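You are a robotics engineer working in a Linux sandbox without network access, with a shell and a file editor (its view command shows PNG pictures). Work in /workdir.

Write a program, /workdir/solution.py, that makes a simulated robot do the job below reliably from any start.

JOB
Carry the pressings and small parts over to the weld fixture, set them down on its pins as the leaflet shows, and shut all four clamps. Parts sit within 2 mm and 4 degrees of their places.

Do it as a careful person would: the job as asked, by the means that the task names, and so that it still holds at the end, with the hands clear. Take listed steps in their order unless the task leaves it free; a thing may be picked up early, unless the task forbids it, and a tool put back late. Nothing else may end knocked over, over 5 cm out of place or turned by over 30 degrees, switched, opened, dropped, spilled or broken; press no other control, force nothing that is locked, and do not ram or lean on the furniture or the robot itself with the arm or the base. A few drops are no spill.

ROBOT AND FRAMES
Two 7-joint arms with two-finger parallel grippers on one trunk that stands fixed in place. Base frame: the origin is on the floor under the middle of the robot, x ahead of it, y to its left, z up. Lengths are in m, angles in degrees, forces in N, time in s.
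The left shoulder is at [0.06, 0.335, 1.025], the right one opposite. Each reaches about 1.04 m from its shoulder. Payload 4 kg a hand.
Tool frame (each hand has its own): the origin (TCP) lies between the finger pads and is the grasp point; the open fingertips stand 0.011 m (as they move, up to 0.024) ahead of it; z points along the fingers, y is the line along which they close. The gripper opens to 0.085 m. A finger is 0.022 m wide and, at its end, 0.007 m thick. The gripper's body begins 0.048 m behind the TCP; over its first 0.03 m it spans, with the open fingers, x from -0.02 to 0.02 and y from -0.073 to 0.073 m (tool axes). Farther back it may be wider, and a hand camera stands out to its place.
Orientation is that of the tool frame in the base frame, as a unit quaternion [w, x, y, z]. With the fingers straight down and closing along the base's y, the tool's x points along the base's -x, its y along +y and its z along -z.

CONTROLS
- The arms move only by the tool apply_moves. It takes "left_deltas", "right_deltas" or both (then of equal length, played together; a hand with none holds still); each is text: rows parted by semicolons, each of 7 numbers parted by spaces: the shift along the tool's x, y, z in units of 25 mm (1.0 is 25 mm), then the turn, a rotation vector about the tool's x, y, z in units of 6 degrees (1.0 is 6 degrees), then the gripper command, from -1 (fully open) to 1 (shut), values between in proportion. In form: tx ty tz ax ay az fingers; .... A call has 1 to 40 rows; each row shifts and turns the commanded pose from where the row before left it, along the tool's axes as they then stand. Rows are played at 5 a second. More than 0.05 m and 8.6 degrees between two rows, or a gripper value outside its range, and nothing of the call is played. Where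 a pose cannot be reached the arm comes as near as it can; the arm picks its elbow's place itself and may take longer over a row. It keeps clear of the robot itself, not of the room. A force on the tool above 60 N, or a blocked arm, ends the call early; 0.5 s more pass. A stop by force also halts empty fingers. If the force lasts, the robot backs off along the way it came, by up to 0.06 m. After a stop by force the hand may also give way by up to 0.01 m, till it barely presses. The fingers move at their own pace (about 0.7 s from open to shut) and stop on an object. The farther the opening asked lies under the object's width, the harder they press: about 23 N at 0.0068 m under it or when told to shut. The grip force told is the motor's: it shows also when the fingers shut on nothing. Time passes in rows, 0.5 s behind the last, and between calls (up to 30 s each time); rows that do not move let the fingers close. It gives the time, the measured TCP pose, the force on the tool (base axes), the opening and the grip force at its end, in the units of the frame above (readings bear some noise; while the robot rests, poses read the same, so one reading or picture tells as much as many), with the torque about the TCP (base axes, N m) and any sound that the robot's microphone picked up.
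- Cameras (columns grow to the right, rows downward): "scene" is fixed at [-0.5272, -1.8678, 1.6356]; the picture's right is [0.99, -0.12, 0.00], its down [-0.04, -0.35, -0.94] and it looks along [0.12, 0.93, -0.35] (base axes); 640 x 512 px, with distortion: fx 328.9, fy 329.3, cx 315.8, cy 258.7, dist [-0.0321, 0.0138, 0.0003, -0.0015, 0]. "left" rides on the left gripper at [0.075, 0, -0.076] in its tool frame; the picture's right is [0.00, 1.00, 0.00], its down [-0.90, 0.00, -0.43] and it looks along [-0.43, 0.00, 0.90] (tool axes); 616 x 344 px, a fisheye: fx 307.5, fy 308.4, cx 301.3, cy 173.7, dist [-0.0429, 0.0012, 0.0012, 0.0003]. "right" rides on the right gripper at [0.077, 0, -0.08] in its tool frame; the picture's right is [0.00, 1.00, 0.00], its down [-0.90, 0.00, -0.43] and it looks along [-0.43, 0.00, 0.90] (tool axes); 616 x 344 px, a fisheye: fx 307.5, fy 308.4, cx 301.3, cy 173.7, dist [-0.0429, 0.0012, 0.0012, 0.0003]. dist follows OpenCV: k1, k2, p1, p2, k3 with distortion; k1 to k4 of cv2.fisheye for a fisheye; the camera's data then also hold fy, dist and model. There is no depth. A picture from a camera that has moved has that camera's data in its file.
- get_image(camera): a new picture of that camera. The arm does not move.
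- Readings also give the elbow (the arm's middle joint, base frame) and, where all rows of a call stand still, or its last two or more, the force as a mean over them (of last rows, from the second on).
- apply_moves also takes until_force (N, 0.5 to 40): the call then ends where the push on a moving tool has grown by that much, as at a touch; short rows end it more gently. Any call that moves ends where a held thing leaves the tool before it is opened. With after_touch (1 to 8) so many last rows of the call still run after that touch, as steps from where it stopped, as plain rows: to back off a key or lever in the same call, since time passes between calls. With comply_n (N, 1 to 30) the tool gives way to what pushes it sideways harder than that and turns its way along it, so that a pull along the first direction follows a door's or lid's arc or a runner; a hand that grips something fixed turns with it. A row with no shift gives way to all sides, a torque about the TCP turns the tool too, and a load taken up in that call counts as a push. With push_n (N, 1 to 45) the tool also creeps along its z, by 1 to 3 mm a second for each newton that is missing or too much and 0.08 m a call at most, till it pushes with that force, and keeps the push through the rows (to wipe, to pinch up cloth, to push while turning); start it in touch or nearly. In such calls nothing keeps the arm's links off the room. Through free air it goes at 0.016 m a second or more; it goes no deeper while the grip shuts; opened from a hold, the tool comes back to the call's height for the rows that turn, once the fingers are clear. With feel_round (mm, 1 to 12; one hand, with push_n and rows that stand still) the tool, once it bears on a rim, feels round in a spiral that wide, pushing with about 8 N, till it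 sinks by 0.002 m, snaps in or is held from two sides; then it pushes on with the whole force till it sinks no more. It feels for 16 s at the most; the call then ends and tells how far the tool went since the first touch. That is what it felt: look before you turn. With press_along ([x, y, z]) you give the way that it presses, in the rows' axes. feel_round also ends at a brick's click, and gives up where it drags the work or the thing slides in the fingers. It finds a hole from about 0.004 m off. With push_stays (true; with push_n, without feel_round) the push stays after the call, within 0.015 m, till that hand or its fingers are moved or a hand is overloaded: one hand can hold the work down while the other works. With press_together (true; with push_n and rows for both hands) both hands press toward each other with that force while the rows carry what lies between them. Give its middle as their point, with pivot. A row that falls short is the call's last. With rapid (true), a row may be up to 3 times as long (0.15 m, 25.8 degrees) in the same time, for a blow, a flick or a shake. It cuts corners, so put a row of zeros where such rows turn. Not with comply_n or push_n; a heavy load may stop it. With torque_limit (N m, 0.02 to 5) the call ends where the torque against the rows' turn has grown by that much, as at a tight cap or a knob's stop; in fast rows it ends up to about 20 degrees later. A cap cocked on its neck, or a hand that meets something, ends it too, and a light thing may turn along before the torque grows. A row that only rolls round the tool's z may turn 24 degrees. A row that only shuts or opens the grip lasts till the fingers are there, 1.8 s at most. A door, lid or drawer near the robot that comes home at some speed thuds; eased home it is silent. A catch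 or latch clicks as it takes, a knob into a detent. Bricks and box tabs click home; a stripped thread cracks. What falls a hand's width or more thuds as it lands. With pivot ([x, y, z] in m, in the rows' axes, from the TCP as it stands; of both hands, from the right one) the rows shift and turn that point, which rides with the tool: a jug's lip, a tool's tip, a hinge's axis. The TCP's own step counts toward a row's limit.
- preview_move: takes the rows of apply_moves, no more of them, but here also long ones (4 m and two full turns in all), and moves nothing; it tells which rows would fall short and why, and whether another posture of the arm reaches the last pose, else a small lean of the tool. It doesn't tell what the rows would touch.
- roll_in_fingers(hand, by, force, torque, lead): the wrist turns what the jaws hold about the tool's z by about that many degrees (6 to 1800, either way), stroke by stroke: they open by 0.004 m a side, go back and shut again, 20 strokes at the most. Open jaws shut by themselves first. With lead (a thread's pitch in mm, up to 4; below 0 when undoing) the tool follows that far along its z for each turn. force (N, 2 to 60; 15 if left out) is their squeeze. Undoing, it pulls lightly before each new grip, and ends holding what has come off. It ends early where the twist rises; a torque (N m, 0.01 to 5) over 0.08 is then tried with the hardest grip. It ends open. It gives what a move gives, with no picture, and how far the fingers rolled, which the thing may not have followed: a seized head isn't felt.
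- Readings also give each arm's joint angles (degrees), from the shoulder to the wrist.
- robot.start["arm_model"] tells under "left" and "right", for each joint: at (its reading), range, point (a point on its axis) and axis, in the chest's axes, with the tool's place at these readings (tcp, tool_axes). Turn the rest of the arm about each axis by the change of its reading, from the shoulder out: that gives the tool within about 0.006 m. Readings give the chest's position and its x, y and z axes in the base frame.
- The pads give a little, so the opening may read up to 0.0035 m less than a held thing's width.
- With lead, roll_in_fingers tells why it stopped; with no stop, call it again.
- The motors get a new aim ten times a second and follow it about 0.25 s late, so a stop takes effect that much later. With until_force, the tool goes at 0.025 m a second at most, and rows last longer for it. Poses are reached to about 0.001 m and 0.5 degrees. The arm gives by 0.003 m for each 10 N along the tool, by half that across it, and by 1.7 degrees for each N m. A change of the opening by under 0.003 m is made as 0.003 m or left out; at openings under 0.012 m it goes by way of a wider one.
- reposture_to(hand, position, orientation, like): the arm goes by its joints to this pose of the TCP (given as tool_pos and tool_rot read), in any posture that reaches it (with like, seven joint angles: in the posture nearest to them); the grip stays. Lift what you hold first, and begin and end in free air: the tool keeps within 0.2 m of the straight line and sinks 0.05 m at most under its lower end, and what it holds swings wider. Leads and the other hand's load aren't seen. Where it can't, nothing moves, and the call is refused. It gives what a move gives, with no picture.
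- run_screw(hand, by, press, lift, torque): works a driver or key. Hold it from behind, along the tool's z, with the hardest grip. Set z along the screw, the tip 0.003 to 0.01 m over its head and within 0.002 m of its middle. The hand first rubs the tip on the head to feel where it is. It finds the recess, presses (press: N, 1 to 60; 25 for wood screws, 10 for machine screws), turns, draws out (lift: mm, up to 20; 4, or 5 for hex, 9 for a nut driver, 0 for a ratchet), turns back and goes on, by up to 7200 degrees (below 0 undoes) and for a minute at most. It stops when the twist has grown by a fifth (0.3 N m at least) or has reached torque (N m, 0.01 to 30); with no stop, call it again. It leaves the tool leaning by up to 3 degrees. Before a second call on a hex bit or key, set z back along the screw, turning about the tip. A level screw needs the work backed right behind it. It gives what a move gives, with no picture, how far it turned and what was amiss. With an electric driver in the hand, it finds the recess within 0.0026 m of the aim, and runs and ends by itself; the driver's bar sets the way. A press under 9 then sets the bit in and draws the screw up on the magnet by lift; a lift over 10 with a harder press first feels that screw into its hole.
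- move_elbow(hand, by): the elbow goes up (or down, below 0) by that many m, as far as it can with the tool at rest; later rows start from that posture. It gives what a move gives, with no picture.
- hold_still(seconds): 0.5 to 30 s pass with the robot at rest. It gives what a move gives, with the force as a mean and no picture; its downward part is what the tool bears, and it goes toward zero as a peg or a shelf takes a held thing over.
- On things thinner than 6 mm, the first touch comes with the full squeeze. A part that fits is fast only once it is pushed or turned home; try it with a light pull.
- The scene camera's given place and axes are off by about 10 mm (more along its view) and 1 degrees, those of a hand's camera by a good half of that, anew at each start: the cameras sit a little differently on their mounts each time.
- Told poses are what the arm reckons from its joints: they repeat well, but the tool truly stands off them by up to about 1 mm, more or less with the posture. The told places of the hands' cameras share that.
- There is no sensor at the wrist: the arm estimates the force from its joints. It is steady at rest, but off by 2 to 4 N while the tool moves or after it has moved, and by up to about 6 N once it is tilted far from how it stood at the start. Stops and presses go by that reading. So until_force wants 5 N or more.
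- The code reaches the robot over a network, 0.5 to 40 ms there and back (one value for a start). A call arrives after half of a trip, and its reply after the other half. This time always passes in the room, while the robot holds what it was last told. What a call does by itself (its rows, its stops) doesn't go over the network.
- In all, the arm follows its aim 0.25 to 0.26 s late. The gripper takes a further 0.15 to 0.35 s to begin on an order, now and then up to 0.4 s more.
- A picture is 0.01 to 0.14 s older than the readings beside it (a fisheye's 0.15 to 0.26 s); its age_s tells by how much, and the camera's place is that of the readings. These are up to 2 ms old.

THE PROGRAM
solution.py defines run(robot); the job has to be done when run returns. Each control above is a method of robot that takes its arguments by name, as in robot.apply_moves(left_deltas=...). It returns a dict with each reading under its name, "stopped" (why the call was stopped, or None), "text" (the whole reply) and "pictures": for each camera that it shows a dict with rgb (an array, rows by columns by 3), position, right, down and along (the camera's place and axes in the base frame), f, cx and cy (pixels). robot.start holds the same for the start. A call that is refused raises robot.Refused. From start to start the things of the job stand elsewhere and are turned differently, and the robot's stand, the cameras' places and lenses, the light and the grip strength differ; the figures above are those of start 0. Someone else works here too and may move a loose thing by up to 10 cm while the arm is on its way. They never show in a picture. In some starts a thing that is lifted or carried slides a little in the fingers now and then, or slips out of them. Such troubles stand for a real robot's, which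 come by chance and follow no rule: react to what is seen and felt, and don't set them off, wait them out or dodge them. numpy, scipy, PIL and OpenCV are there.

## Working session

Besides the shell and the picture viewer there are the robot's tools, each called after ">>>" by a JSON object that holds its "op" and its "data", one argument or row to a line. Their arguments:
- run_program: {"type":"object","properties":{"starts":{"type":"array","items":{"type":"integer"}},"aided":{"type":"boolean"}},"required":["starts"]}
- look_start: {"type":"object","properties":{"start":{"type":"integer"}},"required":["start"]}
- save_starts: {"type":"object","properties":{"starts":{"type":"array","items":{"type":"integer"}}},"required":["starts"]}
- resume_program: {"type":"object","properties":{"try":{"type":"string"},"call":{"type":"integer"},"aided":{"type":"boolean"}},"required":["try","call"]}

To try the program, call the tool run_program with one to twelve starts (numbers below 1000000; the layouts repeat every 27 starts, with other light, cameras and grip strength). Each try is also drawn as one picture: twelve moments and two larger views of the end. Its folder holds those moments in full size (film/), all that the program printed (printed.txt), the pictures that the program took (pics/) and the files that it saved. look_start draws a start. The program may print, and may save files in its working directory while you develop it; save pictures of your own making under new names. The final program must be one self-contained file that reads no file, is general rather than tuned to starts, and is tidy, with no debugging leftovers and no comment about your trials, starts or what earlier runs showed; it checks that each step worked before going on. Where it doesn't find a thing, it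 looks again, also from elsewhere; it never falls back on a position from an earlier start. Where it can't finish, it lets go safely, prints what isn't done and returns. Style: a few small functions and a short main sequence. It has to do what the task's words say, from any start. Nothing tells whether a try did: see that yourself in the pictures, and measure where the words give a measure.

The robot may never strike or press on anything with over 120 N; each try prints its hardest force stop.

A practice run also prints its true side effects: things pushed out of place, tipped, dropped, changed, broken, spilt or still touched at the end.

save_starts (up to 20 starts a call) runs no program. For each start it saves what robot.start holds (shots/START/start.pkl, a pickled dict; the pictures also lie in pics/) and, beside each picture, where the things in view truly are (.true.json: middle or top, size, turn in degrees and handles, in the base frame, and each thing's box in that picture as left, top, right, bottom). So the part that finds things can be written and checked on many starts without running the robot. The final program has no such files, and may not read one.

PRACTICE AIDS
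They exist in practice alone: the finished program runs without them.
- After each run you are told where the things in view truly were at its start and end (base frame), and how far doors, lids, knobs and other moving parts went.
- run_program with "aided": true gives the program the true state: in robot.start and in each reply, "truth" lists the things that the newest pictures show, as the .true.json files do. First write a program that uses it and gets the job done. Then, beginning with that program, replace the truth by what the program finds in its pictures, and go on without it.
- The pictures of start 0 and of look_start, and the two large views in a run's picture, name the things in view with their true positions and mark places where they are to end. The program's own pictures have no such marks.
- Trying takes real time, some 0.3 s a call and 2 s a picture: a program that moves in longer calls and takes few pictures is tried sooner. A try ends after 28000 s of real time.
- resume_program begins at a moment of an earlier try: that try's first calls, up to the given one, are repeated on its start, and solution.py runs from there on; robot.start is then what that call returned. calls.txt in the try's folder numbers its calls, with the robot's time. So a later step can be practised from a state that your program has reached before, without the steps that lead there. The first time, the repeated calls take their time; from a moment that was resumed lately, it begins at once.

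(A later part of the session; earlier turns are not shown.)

```bash
cd /workdir; cat src/30_views.py src/60_bench.py
```

```text
# ---------------------------------------------------------------- pictures and edge fitting

class View:
    """A hand camera's picture. mount is that camera's own, shared correction."""

    def __init__(self, picture, mount, tool, opening):
        self.rgb = picture['rgb']
        self.smooth = cv2.GaussianBlur(self.rgb.astype(np.float32), (0, 0), 0.6)
        self.focal = np.array([picture['f'], picture['fy']])
        self.centre = np.array([picture['cx'], picture['cy']])
        self.dist = np.array(picture['dist'])
        axes = np.array([picture['right'], picture['down'], picture['along']]).T
        self.told = shift(*np.array(picture['position']) * 1000)
        self.told[:3, :3] = Rotation.from_matrix(axes).as_matrix()
        self.mount, self.tool, self.opening = mount, tool, opening
        self.clear = self.mask_of_fingers()

    @property
    def pose(self):
        return self.told @ nudge(self.mount)

    def pixels(self, local):
        off = np.hypot(local[..., 0], local[..., 1]) + 1e-9
        angle = np.arctan2(off, local[..., 2])
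        bent = angle * np.polyval(np.r_[self.dist[::-1], 1], angle ** 2)
        return self.centre + self.focal * local[..., :2] * (bent / off)[..., None]

    def project(self, points):
        return self.pixels(put(inv(self.pose), points))

    def mask_of_fingers(self):
        mask = np.zeros(self.rgb.shape[:2], np.uint8)
        cv2.circle(mask, tuple(self.centre.astype(int)), 295, 1, -1)
        mask[:3] = mask[-3:] = 0
        for solid in fingers(round(self.opening)):
            mask[self.inside(put(self.tool, solid.points)) > 0] = 0
        return mask

    def inside(self, points):
        """A mask of the points' convex outline."""
        outline = cv2.convexHull(self.project(points).round().astype(np.int32))
        return cv2.fillConvexPoly(np.zeros(self.rgb.shape[:2], np.uint8), outline, 1)

    def of_hand(self):
        """The same view in the tool's frame, with the fingers in it."""
        view = copy(self)
        view.told, view.clear = inv(self.tool) @ self.told, np.ones_like(self.clear)
        return view

    def without(self, things):
        """The same view, blind along the edges of known things (shape, pose)."""
        view = copy(self)
        view.clear = self.clear.copy()
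        for shape, pose in things:
            points = put(pose, shape.points[shape.outline(put(inv(pose), self.pose[:3, 3]))])
            for pixel in self.project(points[self.shows(points, [thing for thing in things if thing[1] is not pose])]):
                cv2.circle(view.clear, tuple(pixel.round().astype(int)), 2, 0, -1)
        return view

    def shows(self, points, covers=()):
        """Which points lie in the picture, behind neither the fingers nor one of the covers (shape, pose)."""
        index = np.flatnonzero(self.sample(self.project(points)[None], self.clear)[0] if len(points) else [])
        for shape, pose in covers:
            index = index[~shape.hides(put(inv(pose), points[index]), put(inv(pose), self.pose[:3, 3]))]
        return index

    def sample(self, pixels, image=None):
        pixels = pixels.astype(np.float32)
        return cv2.remap(self.smooth if image is None else image, pixels[..., 0], pixels[..., 1],
                         cv2.INTER_LINEAR, borderMode=cv2.BORDER_REPLICATE)


def match_edges(view, shape, pose, reach, covers=()):
    """For each edge point in sight, the colour step across it within reach pixels.

    Gives the points' indices, their normals and matches in the picture, and the matches' weights.
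    """
    index = shape.outline(put(inv(pose), view.pose[:3, 3]))
    index = index[view.shows(put(pose, shape.points[index]), covers)]
    points = shape.points[index]
    if len(points) == 0:
        return index, np.zeros((0, 2)), np.zeros((0, 2)), np.zeros(0)
    pixels = view.project(put(pose, points))
    along = view.project(put(pose, points + .1 * shape.tangents[index])) - pixels
    along /= np.linalg.norm(along, axis=1, keepdims=True) + 1e-12
    across = along[:, ::-1] * (1, -1)
    steps = np.arange(-reach - 1, reach + 1.1, .5)
    line = pixels[:, None] + steps[:, None] * across[:, None]
    profile = sum(view.sample(line + side * along[:, None]) for side in (-1.5, 0, 1.5)) / 3
    slope = np.linalg.norm(profile[:, 2:] - profile[:, :-2], axis=2)
    slope *= np.sqrt(40 / (profile.mean((1, 2))[:, None] + 10))
    before, here, after = slope[:, :-2], slope[:, 1:-1], slope[:, 2:]
    merit = np.sqrt(here) * ((here >= before) & (here > after)) * np.exp(-(steps[2:-2] / reach) ** 2)
    best = np.arange(len(points)), merit.argmax(1)
    bend = np.minimum(before[best] - 2 * here[best] + after[best], -1e-6)
    offset = steps[2:-2][best[1]] + np.clip((before[best] - after[best]) / bend / 4, -.25, .25)
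    weight = np.clip((here[best] - 3) / 8, 0, 1) * (merit[best] > 0)
    return index, across, pixels + offset[:, None] * across, weight


def agreement(tangents, found):
    """The share of edge points found, for the level direction of edges that fares worst."""
    weighted, total = (tangents.T * found) @ tangents, tangents.T @ tangents
    shares = np.linalg.eigvals(np.linalg.solve(total + 15 * np.eye(2), weighted + 15 * found.mean() * np.eye(2)))
    return float(shares.real.min())


def fit(shape, pose, views, slack, covers=(), reaches=(6, 4, 3, 2, 2), about=None, mount_slack=(0,) * 6):
    """Moves a shape onto its edges in the views. slack is how far it may go, as a nudge of the frame about.

    With mount_slack the camera's mount is solved too. Gives the pose and its agreement, nan if it is out of sight.
    """
    mount, about = views[0].mount, pose if about is None else about
    slack, rest = np.r_[slack, mount_slack], inv(about) @ pose
    free, state = np.flatnonzero(slack), np.r_[np.zeros(6), mount]

    def misses(s):
        seen = [put(inv(v.told @ nudge(v.mount + s[6:] - mount)) @ about @ nudge(s[:6]) @ rest, shape.points[m[0]])
                for v, m in zip(views, matches)]
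        return np.concatenate([((v.pixels(p) - m[2]) * m[1]).sum(1) for v, p, m in zip(views, seen, matches)])

    for reach in reaches:
        matches = [match_edges(v, shape, about @ nudge(state[:6]) @ rest, reach, covers) for v in views]
        index, strength = (np.concatenate([m[k] for m in matches]) for k in (0, 3))
        if len(index) < 20:
            return pose, np.nan
        miss = misses(state)
        slopes = np.array([misses(state + .01 * np.eye(12)[k]) - miss for k in free]).T / .01
        step = np.zeros(len(free))
        for _ in range(6):
            weight = strength / (1 + ((miss + slopes @ step) / (.25 * reach)) ** 2)
            normal = slopes.T @ (slopes * weight[:, None]) + np.diag(slack[free] ** -2.)
            step = -np.linalg.solve(normal, slopes.T @ (weight * miss) + state[free] / slack[free] ** 2)
        state[free] += step
        mount[:] = state[6:]
    pose = about @ nudge(state[:6]) @ rest
    return pose, agreement(shape.tangents[index] @ pose[:2, :3].T, strength * (np.abs(misses(state)) < 1.))


def warmth(rgb):
    """Near 1 for red, orange, copper and gold, 0 for grey under any tint."""
    return np.clip(((rgb[..., 0] - rgb[..., 2]) / (rgb[..., 0] + 15.) - .25) * 3, 0, 1)


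def redness(rgb):
    """Near 1 for red, even under glare, 0 for orange and grey."""
    red, green, blue = np.moveaxis(rgb, -1, 0)
    return np.clip(((red - green - 1.5 * np.maximum(green - blue, 0)) / (red + 10) - .12) * 6, 0, 1)


def warm_patches(flat):
    return cv2.GaussianBlur(warmth(flat), (0, 0), 1.5)


def edge_directions(flat):
    """A complex number for each cell: its size is the edge's clarity, its angle twice the edge's normal."""
    flat = np.log(flat + 20)
    d = cv2.Sobel(flat, -1, 0, 1) + 1j * cv2.Sobel(flat, -1, 1, 0)
    doubled = (d * d).sum(2)
    d = cv2.GaussianBlur(np.dstack([doubled.real, doubled.imag, (np.abs(d) ** 2).sum(2)]), (0, 0), .7)
    return (d[..., 0] + 1j * d[..., 1]) / (d[..., 2] + .25)


class Ground:
    """A feature of the views, mapped onto level planes about a frame, for a search within a rectangle."""

    def __init__(self, views, feature, frame, half, cell, border):
        self.views, self.feature, self.frame, self.cell, self.fields = views, feature, frame, cell, {}
        self.border = b = int(border / cell)
        self.cells = np.stack(np.meshgrid(*(np.arange(-h - b * cell, h + b * cell + 1, cell) for h in half), indexing='ij'), -1)
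        self.grid = self.cells[b:-b, b:-b]

    def field(self, z):
        if z not in self.fields:
            points = put(self.frame, np.dstack([self.cells, np.full(self.cells.shape[:2], z)]))
            total, count = np.zeros(points.shape[:2], np.complex64), np.full(points.shape[:2], .05, np.float32)
            for view in self.views:
                seen = np.nonzero(view.sample(view.project(points[::8, ::8]), view.clear))
                if len(seen[0]):
                    part = tuple(slice(max(0, 8 * k.min() - 8), 8 * k.max() + 8) for k in seen)
                    pixels, sight = view.project(points[part]), view.pose[:3, 3] - points[part]
                    near = (300 * sight[..., 2] / (sight ** 2).sum(2)) ** 2 * view.sample(pixels, view.clear)
                    total[part] += near * self.feature(view.sample(pixels))
                    count[part] += near
            self.fields[z] = total / count
        return self.fields[z]

    def scores(self, points, marks):
        total, (rows, columns) = np.zeros(self.grid.shape[:2], np.complex64), self.grid.shape[:2]
        for (x, y, z), mark in zip(points, marks):
            i, j = self.border + round(x / self.cell), self.border + round(y / self.cell)
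            total += self.field(round(z / 2 / self.cell) * 2 * self.cell)[i:i + rows, j:j + columns] * np.complex64(mark)
        return total.real / len(points)

    def search(self, template, yaws, count, apart):
        """The best (score, level pose) of a template, which gives its points and their marks for a turn."""
        best, best_yaw = np.full(self.grid.shape[:2], -1.), np.zeros(self.grid.shape[:2])
        for yaw in yaws:
            score = self.scores(*template(turn(z=yaw)))
            best_yaw[score > best], best = yaw, np.maximum(score, best)
        found = []
        for _ in range(count):
            at = np.unravel_index(best.argmax(), best.shape)
            found.append((best[at], self.frame @ shift(*self.grid[at]) @ turn(z=best_yaw[at])))
            best[np.linalg.norm(self.grid - self.grid[at], axis=2) < apart] = -1
        return found


def edge_template(shape, lie):
    index = shape.outline(put(inv(lie), (0, 0, 5000)))
    index = index[np.abs(shape.tangents[index] @ lie[2, :3]) < .5]
    flat = shape.tangents[index] @ lie[:2, :3].T
    rarity = np.cumsum((flat @ np.linalg.inv(flat.T @ flat) * flat).sum(1) ** .7)
    index = index[np.searchsorted(rarity, np.linspace(0, rarity[-1], 90))]

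    def template(spin):
        x, y = (spin @ lie)[:2, :3] @ shape.tangents[index].T
        return put(spin @ lie, shape.points[index]), -(x - 1j * y) ** 2
    return template


def paint_template(spin):
    """The fixture's red handles and orange blocks."""
    handles = [put(lever_pose(clamp, LEVER_OPEN), (0, 0, r)) for clamp in CLAMPS for r in (42, 55, 68, 80)]
    blocks = [(x, s * y, z) for s in SIDES for x, y, z in ((-10, 112, 32), (10, 112, 32), (0, 168, 45), (-79, 108, 30))]
    return put(spin, handles + blocks), np.ones(len(handles + blocks))


# ---------------------------------------------------------------- what stands on the bench

SPOTS = [(-130, 430), (50, 450), (60, 230), (-130, 220), (-130, 0), (-130, -220), (60, -230), (50, -450), (-130, -430)]
FAINT, FOUND, SURE = .36, .44, .56
Sighting = namedtuple('Sighting', 'merit pose lie')


class Unfinished(Exception):
    pass


class Part:
    def __init__(self, kind):
        self.kind, self.lie, self.pose, self.seat, self.last_seen = kind, kind.lies[0], None, None, None
        self.tried, self.misses = [], []

    def is_upright(self):
        return self.lie is self.kind.lies[0]

    def lose(self):
        if self.pose is not None:
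            self.pose, self.last_seen = None, self.pose[:3, 3]

    def doubt(self, arm, hold):
        """A cost for a hold like one that has not brought this part to its seat."""
        return sum(5 / (1 + strides(hold.pose, plan.hold.pose, 10) / 2) for plan in self.tried if plan.arm is arm)

    def miss(self):
        """Notes that the part could not be taken where and as it seemed to lie."""
        self.misses.append((self.pose, self.lie))

    def misses_near(self, pose):
        return [lie for place, lie in self.misses if np.linalg.norm((place - pose)[:3, 3]) < 10]

    def sighting(self, merit, pose):
        """Where lies look alike, upright is the likeliest. A place and a lie that have led to nothing count for less."""
        doubt = sum(.05 + .05 * (lie is self.lie) for lie in self.misses_near(pose))
        return Sighting(merit + .02 * self.is_upright() - doubt, pose, self.lie)


def ranked(sightings, least):
    return sorted((seen for seen in sightings if seen.merit > least), key=lambda seen: -seen.merit)


def levelled(pose):
    """A pose that lies about level on the bench or on a rack, made exactly so."""
    for z in (BENCH, BENCH + RACK_TOP):
        if tilt_of(pose) < 2 and abs(pose[2, 3] - z) < 4:
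            return shift(*pose[:2, 3], z) @ turn(z=heading(pose[:3, 0]))
    return pose


def paint_search(views, frame, half, yaws):
    return Ground(views, warm_patches, frame, half, 3, 270).search(paint_template, yaws, 1, 0)[0]


class Bench:
    """The fixture, its levers and the parts as last seen, and the arms that work on them."""

    def __init__(self, robot):
        readings = dict(robot.start)
        self.all_arms = [Arm(robot, name, readings) for name in ('left', 'right')]
        self.arms, self.fixture = self.all_arms, None
        self.parts = [Part(kind) for kind in KINDS for _ in kind.seats]
        self.levers = dict.fromkeys(CLAMPS, LEVER_OPEN)

    def things(self, *without):
        """(shape, pose) of all that is known, but for some parts, levers or shapes."""
        things = [(FIXTURE, FIXTURE, self.fixture), (RACKS, RACKS, self.fixture)]
        things += [(clamp, LEVER, self.fixture @ lever_pose(clamp, angle)) for clamp, angle in self.levers.items()]
        things += [(part, part.lie.shape, part.pose) for part in self.parts if part.pose is not None]
        return [(shape, pose) for key, shape, pose in things if key not in without]

    def room(self, without):
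        """The leaflet leans back from a line behind the plate, or behind the part that is to be taken."""
        foot = 110.
        if without in self.parts:
            foot = max(foot, put(inv(self.fixture) @ without.pose, without.lie.shape.corners)[:, 0].max() + 10)
        return Room(self.things(without), self.fixture, foot)

    def use(self, arm):
        """Parks all arms but one, or all for None."""
        for other in self.all_arms:
            if not other.parked and (other is not arm or arm.is_wound_up()):
                other.park()
        if arm is not None and arm.parked:
            arm.unpark()

    def spots(self):
        return [put(self.fixture, (x, y, 10)) for x, y in SPOTS]

    def nearest_arm(self, point):
        return min(self.arms, key=lambda arm: np.linalg.norm(point - arm.shoulder))

    def look_at(self, point, distance=290, arm=None, **how):
        """A list of one view of a point, or of none if it is out of reach."""
        arm = arm or self.nearest_arm(point)
        pose = arm.viewpoint(point, distance, **how)
        if pose is None:
            return []
        self.use(arm)
        arm.asked = 85.
        arm.sweep(pose)
        return [arm.look()]

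    def calibrate(self, arm, first):
        """Solves the fixture's pose together with the mount of an arm's camera. Gives the views."""
        views = []
        for swings in ((0, -40, 40), (-20, 20), (-55, 55)):
            for swing in swings:
                views += self.look_at(put(self.fixture, (0, 0, 40)), 280, arm, swing=swing, roll=.9 * swing, best_tilt=35)
            arm.mount[:] = 0
            pose = paint_search(views, self.fixture, (60, 60), np.arange(-8, 8.1, 1))[1]
            for seen, reaches in ((views, (14, 12, 10, 8, 6, 5, 4, 3)), (views + [first], (6, 4, 3, 2, 2))):
                pose, agreed = fit(FIXTURE, pose, seen, (8, 8, 0, 0, 0, 2), self.things(FIXTURE), reaches,
                                   mount_slack=(6, 6, 10, .7, .7, .7))
            if agreed > .45:
                for _ in range(2):
                    fit(OPEN_PADS, shift(), [view.of_hand() for view in views], (0,) * 6, mount_slack=(20, 20, 30, 0, 0, 0))
                    pose = fit(FIXTURE, pose, views, (8, 8, 2, 0, 0, 2), self.things(FIXTURE), mount_slack=(0, 0, 0, .7, .7, .7))[0]
                self.fixture = pose
                return views
        raise Unfinished('the fixture was not found')

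    def explore(self):
        """Finds the fixture, calibrates the hand cameras on it and looks for the parts."""
        first = {arm: arm.look() for arm in self.arms}
        self.fixture = paint_search(list(first.values()), shift(550, 0, BENCH), (450, 850), np.arange(-90, 91, 2.5))[1]
        self.use(None)
        self.arms = [arm for arm in self.arms if any(self.nearest_arm(spot) is arm for spot in self.spots())]
        views = []
        for arm in self.arms[::-1]:
            views += self.calibrate(arm, first[arm])
            views += [view for spot in self.spots()[::-arm.side] if self.nearest_arm(spot) is arm for view in self.look_at(spot)]
        ground = self.ground(views)
        for part in self.parts:
            part.pose = next((seen.pose for seen in ranked(self.match(ground, part, part.lie), FOUND)), None)

    def refit(self, part, pose, views, slack):
        """A part's pose and agreement from the views that show it best."""
        shape, covers = part.lie.shape, self.things(part)
        points = put(pose, shape.skin[::len(shape.skin) // 150])
        shown = [view.shows(points, covers) for view in views]
        worth = np.array([len(k) ** 2 / np.linalg.norm(view.pose[:3, 3] - pose[:3, 3]) ** 3 * (len(k) > len(points) / 5)
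                          for view, k in zip(views, shown)])
        if not worth.any():
            return pose, np.nan
        first = worth.argmax()
        best = [k for k in np.argsort(-worth) if views[k].mount is views[first].mount and worth[k] > worth[first] / 4][:3]
        pose, agreed = fit(shape, pose, [views[k] for k in best], slack, covers)
        if len(best) > 1:
            each = [fit(shape, pose, [views[k]], (1, 1, 0, 0, 0, 0), covers, (3, 2)) for k in best]
            each = [agreed - .15 * max(0, np.linalg.norm(own - pose) - 1.2) for own, agreed in each]
            agreed = np.average(np.nan_to_num(each), weights=worth[best])
        colours = views[first].sample(views[first].project(points[shown[first]])[None])
        warm_or_glaring = np.maximum(warmth(colours), colours[..., 0] > 240).mean() > .12
        return pose, agreed - .3 * (part.kind.warm and not warm_or_glaring)

    def under(self, points):
        """Which points lie in or under something known, the levers aside."""
        above = points[0] + (0, 0, 5000)
        return np.any([shape.hides(put(inv(at), points), put(inv(at), above)) for shape, at in self.things(*CLAMPS)], 0)

    def could_lie(self, part, pose):
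        """Whether there is room for a part at a pose and, if it is level, something to bear it."""
        points, skin = put(pose, part.lie.shape.points), put(pose, part.lie.shape.skin[::7])
        crowded = self.under(points + (0, 0, 3)).mean() > .3 or any(
            np.linalg.norm(put(other.pose, other.lie.shape.points).mean(0) - points.mean(0)) < 14
            for other in self.parts if other.pose is not None and (other.seat is None or other.kind is part.kind))
        return not crowded and (pose[2, 3] < BENCH + 5 or tilt_of(pose) > 5 or (self.under(skin - (0, 0, 4)) > self.under(skin)).any())

    def ground(self, views, near=None):
        """The edges in the views that nothing known accounts for, all over the bench or near a point."""
        views = [view.without(self.things()) for view in views]
        if near is None:
            return Ground(views, edge_directions, self.fixture @ shift(x=-20), (220, 580), 2, 170)
        return Ground(views, edge_directions, shift(*near[:2], BENCH), (30, 30), 2, 170)

    def match(self, ground, part, lie):
        """The Sightings of a part in a lie."""
        sightings, best, part.lie, size = [], FAINT, lie, np.ptp(lie.shape.corners, axis=0).max()
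        for rest in part.kind.rests:
            slack = (5, 5, 8, 5, 5, 5) if part.kind.rests is ON_RACK else (5, 5, min(1, rest[2, 3]), 0, 0, 5)
            yaws = np.arange(0, lie.period, min(15, 600 / size))
            for score, guess in ground.search(edge_template(lie.shape, rest), yaws, 3 if size > 100 else 14, 15):
                if score > best - .2 and self.could_lie(part, guess @ rest):
                    for mistaken in (0, 90)[:1 + (40 < size < 60)]:
                        pose, agreed = self.refit(part, guess @ rest @ turn(z=mistaken), ground.views, slack)
                        sightings.append(part.sighting((score + agreed) / 2, levelled(pose)))
                        best = max(best, sightings[-1].merit)
            if best > SURE:
                break
        return sightings

    def search(self, ground, part):
        """The Sightings of a part in any lie, the best first."""
        return ranked((seen for lie in part.kind.lies for seen in self.match(ground, part, lie)), FAINT)

    def inspect(self, part, place):
        """The Sightings of a part near a place, from close by."""
        views = [view for swing in (-45, 0, 45) for view in self.look_at(place, swing=swing, best_tilt=45)]
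        return self.search(self.ground(views, place), part)

    def seek(self, part, least=FAINT):
        """Looks for a part where it was last, then all over the bench, then from other sides. True if it is found."""
        rounds = [(max(least, enough), [(spot, swing) for spot in self.spots()]) for enough, swing in ((FOUND, 0), (FOUND, 45), (0, -45))]
        if part.last_seen is not None:
            rounds.insert(0, (SURE, [(np.r_[part.last_seen[:2], BENCH + 10], swing) for swing in (-40, 40)]))
        views, inspected, found = [], [], []
        for count, (enough, looks) in enumerate(rounds, 1):
            views += [view for spot, swing in looks for view in self.look_at(spot, swing=swing, best_tilt=25 + abs(swing) // 4)]
            for place in (seen.pose[:3, 3] for seen in self.search(self.ground(views), part)):
                if len(inspected) < 2 * count and not ranked(found, SURE) and all(np.linalg.norm(place - p) > 25 for p in inspected):
                    inspected.append(place)
                    found += self.inspect(part, place)
            if ranked(found, enough):
                _, part.pose, part.lie = ranked(found, enough)[0]
                return True
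        return False

    def seat_under(self, part):
        """The number of the seat on which a loose part happens to sit as it should, or None."""
        for seat, place in enumerate(part.kind.seats):
            miss = between(self.fixture @ place, part.pose)
            askew = abs(wrap(miss[5], part.lie.period)) * (part.lie.period > 15)
            if part.is_upright() and np.linalg.norm(miss[:3]) < 4 and askew < 3:
                return seat
        return None

    def fixture_in(self, view):
        """The fixture's pose as one view has it, which is where that hand has to go."""
        pose, agreed = fit(FIXTURE, self.fixture, [view], (2, 2, .3, .1, .1, .3), self.things(FIXTURE), (5, 3, 2, 2))
        return pose if agreed > .3 else self.fixture

    def see_lever(self, clamp, view):
        """Measures a lever's angle as the one at which its handle covers most red and least else. False if it isn't seen."""
        hinge, angles = self.fixture_in(view) @ CLAMPS[clamp], np.arange(0, LEVER_OPEN + 1, 2.5)
        red = redness(view.smooth)
        covered = [red[view.inside(put(hinge @ turn(y=-angle), LEVER.solids[0].points)) & view.clear > 0] for angle in angles]
        best = np.argmax([(pixels - .4).sum() for pixels in covered])
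        seen = len(covered[best]) > 100 and covered[best].mean() > .6
        if seen:
            self.levers[clamp] = angles[best] if angles[best] < LEVER_OPEN - 15 else LEVER_OPEN
        return seen
```

```bash
cd /workdir; cat src/40_arms.py src/50_plans.py
```

```text
# ---------------------------------------------------------------- the arms

WRIST, FOLDED, STRETCHED = 309.5, 275., 729.
CAMERA = shift(76, 0, -78) @ turn(y=-25.5)


def strides(a, b, step):
    """How many rows of a length it takes from one pose to another."""
    d = between(a, b)
    return max(np.linalg.norm(d[:3]) / step, np.linalg.norm(d[3:]) / 6)


def path_through(poses, step):
    """The poses on straight lines from the first through the others, without the first."""
    legs = [(a, between(a, b), int(np.ceil(strides(a, b, step) - 1e-3))) for a, b in zip(poses, poses[1:])]
    return [a @ nudge(d * (k + 1) / count) for a, d, count in legs for k in range(count)] or poses[-1:]


class Arm:
    def __init__(self, robot, name, readings):
        self.robot, self.name, self.readings = robot, name, readings
        self.side = 1 if name == 'left' else -1
        self.shoulder = np.array([60., 335. * self.side, 1025.])
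        self.mount, self.parked = np.zeros(6), False
        self.aim, self.asked = self.tool, 85.

    def read(self, what):
        return np.array(self.readings[f'{self.name}_{what}'])

    @property
    def tool(self):
        pose = shift(*self.read('tool_pos') * 1000)
        pose[:3, :3] = Rotation.from_quat(np.roll(self.read('tool_rot'), -1)).as_matrix()
        return pose

    @property
    def opening(self):
        return float(self.read('width')) * 1000

    def is_loaded(self):
        return self.asked == 0 and self.opening > .8

    def holds(self, width):
        return self.is_loaded() and -3 < self.opening - width < 4

    def wrist(self, pose):
        """Where the wrist is for a tool pose, from the shoulder."""
        return put(pose, (0, 0, -WRIST)) - self.shoulder

    def stretch(self, pose):
        return np.linalg.norm(self.wrist(pose))

    def reaches(self, pose, margin=0.):
        return FOLDED + margin < self.stretch(pose) < STRETCHED - margin

    def twist(self, pose):
        """How far the hand is turned from pointing straight away from the shoulder."""
        return wrap(heading(pose[:3, 1]) + 90 - heading(self.wrist(pose)))

    def strain(self, pose):
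        """A cost that grows toward the limits of the arm's joints."""
        twist = abs(self.twist(pose))
        return (twist / 60) ** 2 + max(0, self.stretch(pose) - 680) / 20 if twist < 125 else np.inf

    def rows(self, poses):
        steps = [between(a, b) / (25, 25, 25, 6, 6, 6) for a, b in zip([self.aim] + poses, poses)]
        text = '; '.join(' '.join(f'{v:.5f}' for v in (*s, 1 - self.asked / 42.5)) for s in steps)
        return {f'{self.name}_deltas': text}

    def play(self, poses, **options):
        """Moves through the poses, a row each. True if the hand came to the last."""
        for batch in (poses[k:k + 40] for k in range(0, len(poses), 40)):
            reply = self.robot.apply_moves(**self.rows(batch), **options)
            self.readings.update(reply)
            if reply['stopped'] or any('out of reach' in name for name in reply) or strides(batch[-1], self.tool, 15) > 1:
                self.aim = self.tool
                return False
            self.aim = batch[-1]
        return True

    def go(self, *goals, step=30., **options):
        """Moves through the goals on straight lines."""
        return self.play(path_through([self.aim, *goals], step), **options)

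    def feel(self, *goals, force=10):
        """Moves slowly, and stops at a touch."""
        return self.go(*goals, step=5., until_force=force)

    def climb(self, way):
        """Follows what is left of a way that leads upward."""
        return self.go(*(pose for pose in way if pose[2, 3] > self.tool[2, 3] + 3))

    def arc(self, start, goal):
        """The poses of a long move: the wrist cuts the corner, but it and the hand turn by way of the front."""
        ends, poses = (start, goal), []
        wrists = [self.wrist(pose) for pose in ends]
        angles = np.array([(heading(wrist), heading(wrist) + self.twist(pose)) for wrist, pose in zip(wrists, ends)])
        leans = [turn(z=-angle) @ shift(*-pose[:3, 3]) @ pose for angle, pose in zip(angles[:, 1], ends)]
        for s in np.linspace(0, 1, 200):
            (bearing, angle), margin = angles[0] + s * (angles[1] - angles[0]), np.sin(np.pi * s)
            hand = turn(z=angle) @ leans[0] @ nudge(s * between(*leans)) @ shift(z=WRIST)
            height = start[2, 3] + s * (goal - start)[2, 3] - hand[2, 3] - self.shoulder[2]
            far = np.hypot(np.hypot(*(wrists[0] + s * (wrists[1] - wrists[0]))[:2]), height)
            far = np.clip(far, FOLDED + 60 * margin, STRETCHED - 15 * margin)
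            poses.append(shift(*self.shoulder + put(turn(z=bearing), (np.sqrt(max(0, far ** 2 - height ** 2)), 0, height))) @ hand)
        count = 1 + np.floor(199 * max(strides(a, b, 30) for a, b in zip(poses, poses[1:])))
        return [poses[round(k)] for k in np.linspace(0, 199, min(int(count), 199) + 1)[1:-1]] + [goal]

    def sweep(self, goal, way=None):
        """Moves to a goal in free air, in an arc or by a given way."""
        return self.go(*way or self.arc(self.aim, goal), step=35) or not self.readings['stopped'] and self.detour(goal)

    def detour(self, goal):
        """Comes to a pose by the joints, high enough for the dip that this takes."""
        self.go(shift(z=60 + max(0, (goal - self.aim)[2, 3])) @ self.aim)
        return any(self.reposture(shift(z=z) @ goal) for z in (60, 30, 0)) and self.go(goal)

    def reposture(self, pose):
        """Goes to a pose by the joints, into the arm's plain posture or else into any."""
        plain = [-heading(pose[:3, 3] - self.shoulder), 20, 0, 90, 0, 50, 0]
        for like in ({'like': plain}, {}):
            try:
                self.readings.update(self.robot.reposture_to(
                    hand=self.name, position=list(pose[:3, 3] / 1000),
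                    orientation=list(np.roll(Rotation.from_matrix(pose[:3, :3]).as_quat(), 1)), **like))
            except self.robot.Refused:
                continue
            self.aim = self.tool
            return not self.readings['stopped']
        return False

    def is_wound_up(self):
        angles = self.read('joint angles')
        return angles[1] < -30 or (np.abs(angles[[0, 2, 4]]) > (110, 140, 140)).any()

    def grip(self, opening):
        self.asked = opening
        self.go(self.aim)

    def park(self):
        """Draws the hand back beside the robot."""
        home = shift(280, 540 * self.side, 1060) @ lean(42 * self.side, 20)
        if self.tool[2, 3] < 1000:
            self.sweep(home)
        self.parked = self.reposture(home)

    def unpark(self):
        """Brings the hand out in front of its shoulder, by the joints, so that the arm keeps its plain posture."""
        self.parked = False
        self.reposture(shift(540, 335 * self.side, 1040) @ lean(0, 10))

    def viewpoint(self, target, distance, swing=0., roll=0., best_tilt=25):
        """The nearest tool pose in reach from which the camera faces a target, or None."""
        for far in (distance, distance + 60, distance + 150):
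            for tilt in chain(range(best_tilt, 71, 5), range(best_tilt - 5, 10, -5)):
                pose = lean(heading(target - self.shoulder) + swing, tilt) @ turn(z=roll)
                pose[:3, 3] = target - put(pose @ CAMERA, (0, 0, far))
                if self.reaches(pose, 20) and abs(self.twist(pose)) < 100 and pose[2, 3] > BENCH + 185:
                    return pose
        return None

    def look(self):
        self.readings.update(self.robot.hold_still(seconds=.5))
        self.aim = self.tool
        picture = self.robot.get_image(camera=self.name)['pictures'][self.name]
        return View(picture, self.mount, self.tool, self.opening)


# ---------------------------------------------------------------- planning

TRAVEL = BENCH + 170
NONE = np.inf, None
Plan = namedtuple('Plan', 'arm hold start approach lift goal lower retreat')


def best_of(trial, options):
    """The cheapest of the options (cost, *arguments), as (cost, result); trial gives their further cost and result."""
    best = NONE
    for cost, *arguments in sorted(options, key=lambda option: option[0]):
        if cost > best[0] - .5:
            break
        more, result = trial(*arguments)
        best = (cost + more, result) if cost + more < best[0] else best
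    return best


class Room:
    """What stands in a hand's way: things as (shape, pose), the bench, and the leaflet, which leans back from its foot."""

    def __init__(self, things, fixture, foot):
        self.tree = cKDTree(np.vstack([put(pose, shape.skin) for shape, pose in things]), balanced_tree=False)
        self.local, self.slope = inv(fixture), inv(fixture @ shift(x=foot) @ turn(y=-54))

    def brink(self, point):
        """A cost for a load near the bench's edge."""
        return max(0, BENCH_EDGE + 70 - put(self.local, point)[0]) / 6

    def gap(self, balls, poses):
        centres = np.array([put(pose, balls[:, :3]) for pose in poses])
        gaps = np.minimum(centres[..., 2] - BENCH, put(self.slope, centres)[..., 2])
        for group in (balls[:, 3] < 12, balls[:, 3] >= 12):
            near = self.tree.query(centres[:, group], distance_upper_bound=balls[group, 3].max(initial=0) + 7)[0]
            gaps[:, group] = np.minimum(gaps[:, group], near)
        return (gaps - balls[:, 3]).min()

    def risk(self, balls, poses):
        gap = self.gap(balls, poses)
        return max(0, 6 - gap) ** 2 / 3 if gap > -1 else np.inf

    def brush(self, points, poses):
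        """A cost for a load's points that come nearer to something than they were at first."""
        gaps = self.tree.query(np.array([put(pose, points) for pose in poses]), distance_upper_bound=6)[0].min(1)
        return max(0, min(gaps[0], 5) - gaps.min()) ** 2 * 1.5

    def is_free(self, shape, pose):
        return np.isinf(self.tree.query(put(pose, shape.points), distance_upper_bound=28)[0]).all()


def rolled(arm, tool, pivot, limit, margin=8.):
    """The tool's pose, rolled about a point as little as the arm's reach needs, or None."""
    axis = np.cross(tool[:3, 1], (0, 0, 1))
    for angle in sorted(np.arange(-int(limit), int(limit) + 1), key=abs):
        pose = shift(*pivot) @ turn(*axis * angle) @ shift(*-pivot) @ tool
        if arm.reaches(pose, margin):
            return pose
    return None


def rise(arm, tool, pivot, offset, roll):
    """The way from a tool pose by an offset, up to a pause (over the pins, if on them) and on to the travel height."""
    height, high = pivot[2] + offset[2], pivot[2] > BENCH + 35
    pause = max(height + 15, BENCH + PIN_TIP + 11) if high else height + 45
    moves = [shift(*offset) @ shift(z=z - height) for z in (height, pause, TRAVEL)]
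    limits = roll, 1.3 * (roll if high else 10), 25
    way = [rolled(arm, move @ tool, put(move, pivot), limit) for move, limit in zip(moves, limits)]
    return None if any(pose is None for pose in way) else [tool] + way


def way_out(room, arm, tool, pivot, opening, offsets, roll, load=None):
    """The best way up from a tool pose for a hand, and for a load given as points in the tool frame."""
    def trial(offset):
        way = rise(arm, tool, pivot, offset, roll)
        if way is None:
            return NONE
        path = path_through(way, 8)
        risk = room.risk(hand_balls(opening), path)
        if load is not None and risk < np.inf:
            risk += room.brush(load, [tool] + path_through(way, 4))
        return risk, way
    risk = room.risk(hand_balls(opening), [tool])
    more, way = best_of(trial, offsets) if risk < np.inf else NONE
    return max(risk, more), way


def finger_offsets(tool):
    """(cost, offset) of the ways by which open fingers leave a part: up, back along the fingers, or low and back."""
    back = np.cross(tool[:3, 1], (0, 0, 1))
    return [(0, np.zeros(3)), (1, -55 * tool[:3, 2]), (3, 45 * back + (0, 0, 12))]


def load_offsets(tool):
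    """A load may also be drawn aside first, out from under something."""
    return finger_offsets(tool) + [(3 + far / 30, put(turn(z=a), (far, 0, 8))) for far in (25, 50, 90) for a in range(0, 360, 45)]


def alike(pose, period):
    return [pose @ turn(z=angle) for angle in range(0, 360, period)]


def stations(arm, places, hold, roll, drops):
    """(cost, part pose, tool pose) for each of the places (cost, part pose) that an arm reaches with a hold."""
    for cost, pose in places:
        level = pose @ hold.pose
        if arm.strain(level) < np.inf and level[2, 2] < -.3:
            for drop in drops:
                tool = rolled(arm, shift(z=drop) @ level, pose[:3, 3] + (0, 0, drop), roll)
                if tool is not None:
                    yield cost + arm.strain(tool) + np.linalg.norm(between(tool, level)[3:]) + drop / 2, pose, tool


def prospects(arms, part, holds, goals, places):
    """For each place, about what it would cost to bring a part from there to one of the goals."""
    def least(arm, hold, poses):
        return min((station[0] for station in stations(arm, poses, hold, part.kind.roll, [0])), default=np.inf)

    endings = sorted(((hold.cost + least(arm, hold, goals), arm, hold) for arm in arms for hold in holds), key=lambda e: e[0])
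    return [best_of(lambda arm, hold: (least(arm, hold, [(0, pose) for pose in alike(place, part.lie.period)]), None), endings)[0]
            for place in places]


def plan_move(room, arms, part, holds, goals):
    """The best way to bring a part to one of the goals (cost, pose) in one of the holds, as (cost, Plan)."""
    shape, roll = part.lie.shape, part.kind.roll

    def trial(arm, hold):
        def pick(pose, tool):
            cost, approach = way_out(room, arm, tool, pose[:3, 3], hold.wide, finger_offsets(tool), roll)
            if approach is None:
                return NONE
            load = put(inv(tool) @ pose, shape.points[::2])
            more, lift = way_out(room, arm, tool, pose[:3, 3], hold.width, load_offsets(tool), roll, load)
            return max(cost, more), (pose, approach, lift)

        def place(pose, tool):
            cost, lower = way_out(room, arm, tool, shape.foot(pose), hold.width, finger_offsets(tool)[:1], roll)
            if lower is None:
                return NONE
            more, retreat = way_out(room, arm, tool, shape.foot(pose), hold.wide, finger_offsets(tool), roll)
            return max(cost, more), (pose, lower, retreat)

        cost, picked = best_of(pick, stations(arm, [(0, pose) for pose in alike(part.pose, part.lie.period)], hold, roll, [0]))
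        more, placed = best_of(place, stations(arm, goals, hold, roll, (0, 3, 6, 9))) if picked else NONE
        return (cost + more, Plan(arm, hold, *picked, *placed)) if placed else NONE

    return best_of(trial, [(hold.cost + arm.parked + part.doubt(arm, hold), arm, hold) for arm in arms for hold in holds])


def straightened(arm, arc):
    """An arc on which the TCP swings out as little as the arm's reach allows."""
    places = np.array([pose[:3, 3] for pose in arc])
    bulges = places - np.linspace(places[0], places[-1], len(arc))
    ways = ([shift(*-share * bulge) @ pose for bulge, pose in zip(bulges, arc)] for share in (1, .75, .5, .25))
    return next((way for way in ways if all(arm.reaches(pose, 8) for pose in way[1:-1])), arc)


def skim(room, part, plan):
    """The way from over a part to over its goal, as low as the room allows, so that the part can't fall far."""
    load = put(inv(plan.lift[0]) @ plan.start, part.lie.shape.points[::4])
    balls = np.vstack([hand_balls(plan.hold.width), np.c_[load, np.linalg.norm(load, axis=1) / 5]]) + (0, 0, 0, 10)

    def leeway(pose):
        lower = ((depth, shift(z=-depth - 8) @ pose) for depth in range(0, 121, 8))
        return next((depth for depth, low in lower if room.gap(balls, [low]) < 0 or not plan.arm.reaches(low, 8)), 128)

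    high = straightened(plan.arm, [plan.lift[3], *plan.arm.arc(plan.lift[3], plan.lower[3])])
    return [shift(z=-depth) @ pose for depth, pose in zip(minimum_filter1d([leeway(pose) for pose in high], 3), high)]


def plan_drag(room, arms, part):
    """The best (arm, approach, step) to put shut fingertips on a part and drag it a step toward the open."""
    points = put(part.pose, part.lie.shape.skin[::5])
    middle = points.mean(0)
    top = shift(*middle[:2], points[np.argsort(np.linalg.norm(points - middle, axis=1))[:len(points) // 2], 2].max())
    body = np.insert(points[points[:, 2] > points[:, 2].min() + 7], 3, 2, axis=1)
    steps = [put(turn(z=a), (35, 0, 0)) for a in range(0, 360, 30)]
    steps = [(room.risk(body, [shift(*step * s) for s in (.4, .7, 1)]) + room.brink(middle + step)
              + 30 - np.linalg.norm(put(room.local, middle + step)) / 10, step) for step in steps]

    def trial(arm, tool):
        cost, approach = way_out(room, arm, tool, top[:3, 3], 0, finger_offsets(tool), 0)
        more, step = NONE if approach is None else best_of(
            lambda step: (room.risk(hand_balls(0), [shift(*step * s) @ tool for s in (.25, .5, .75, 1)]), step), steps)
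        return cost + more, (arm, approach, step)

    tools = [(tilt / 10, top @ turn(z=bearing) @ on_tips(tilt, 0)) for tilt in (10, 25, 40, 55) for bearing in range(0, 360, 30)]
    return best_of(trial, [(cost + arm.strain(tool), arm, tool) for arm in arms for cost, tool in tools if arm.reaches(tool, 45)])[1]


def plan_clamp(room, arms, hinge, angles):
    """The best (arm, approach, swing, retreat) to take a lever by its handle's sides and swing it between two angles."""
    def trial(arm, facing, tilts):
        swing = [shift(*put(hinge @ turn(y=-a), (0, 0, 68)))
                 @ lean(heading(hinge[:3, 0]) + 90 - 90 * facing, facing * np.interp(a, (-1, LEVER_OPEN), tilts))
                 @ shift(z=12 - fingertip(17)) for a in np.linspace(*angles, 13)]
        strain = max(arm.strain(pose) if arm.reaches(pose, 8) else np.inf for pose in swing)
        if strain == np.inf:
            return NONE
        (cost, approach), (more, retreat) = (
            way_out(room, arm, pose, put(pose, (0, 0, 25)) - (0, 0, 10), 36, finger_offsets(pose), 0) for pose in (swing[0], swing[-1]))
        return strain + max(cost, more, room.risk(hand_balls(17), swing)), (arm, approach, swing, retreat)

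    return best_of(trial, [((60 - low + high) / 10 + arm.parked, arm, facing, (high, low)) for arm in arms
                           for facing in SIDES for low in range(-10, 61, 10) for high in range(max(low - 60, -50), low + 1, 10)
                           if min(facing * low, facing * high) >= -10])[1]
```

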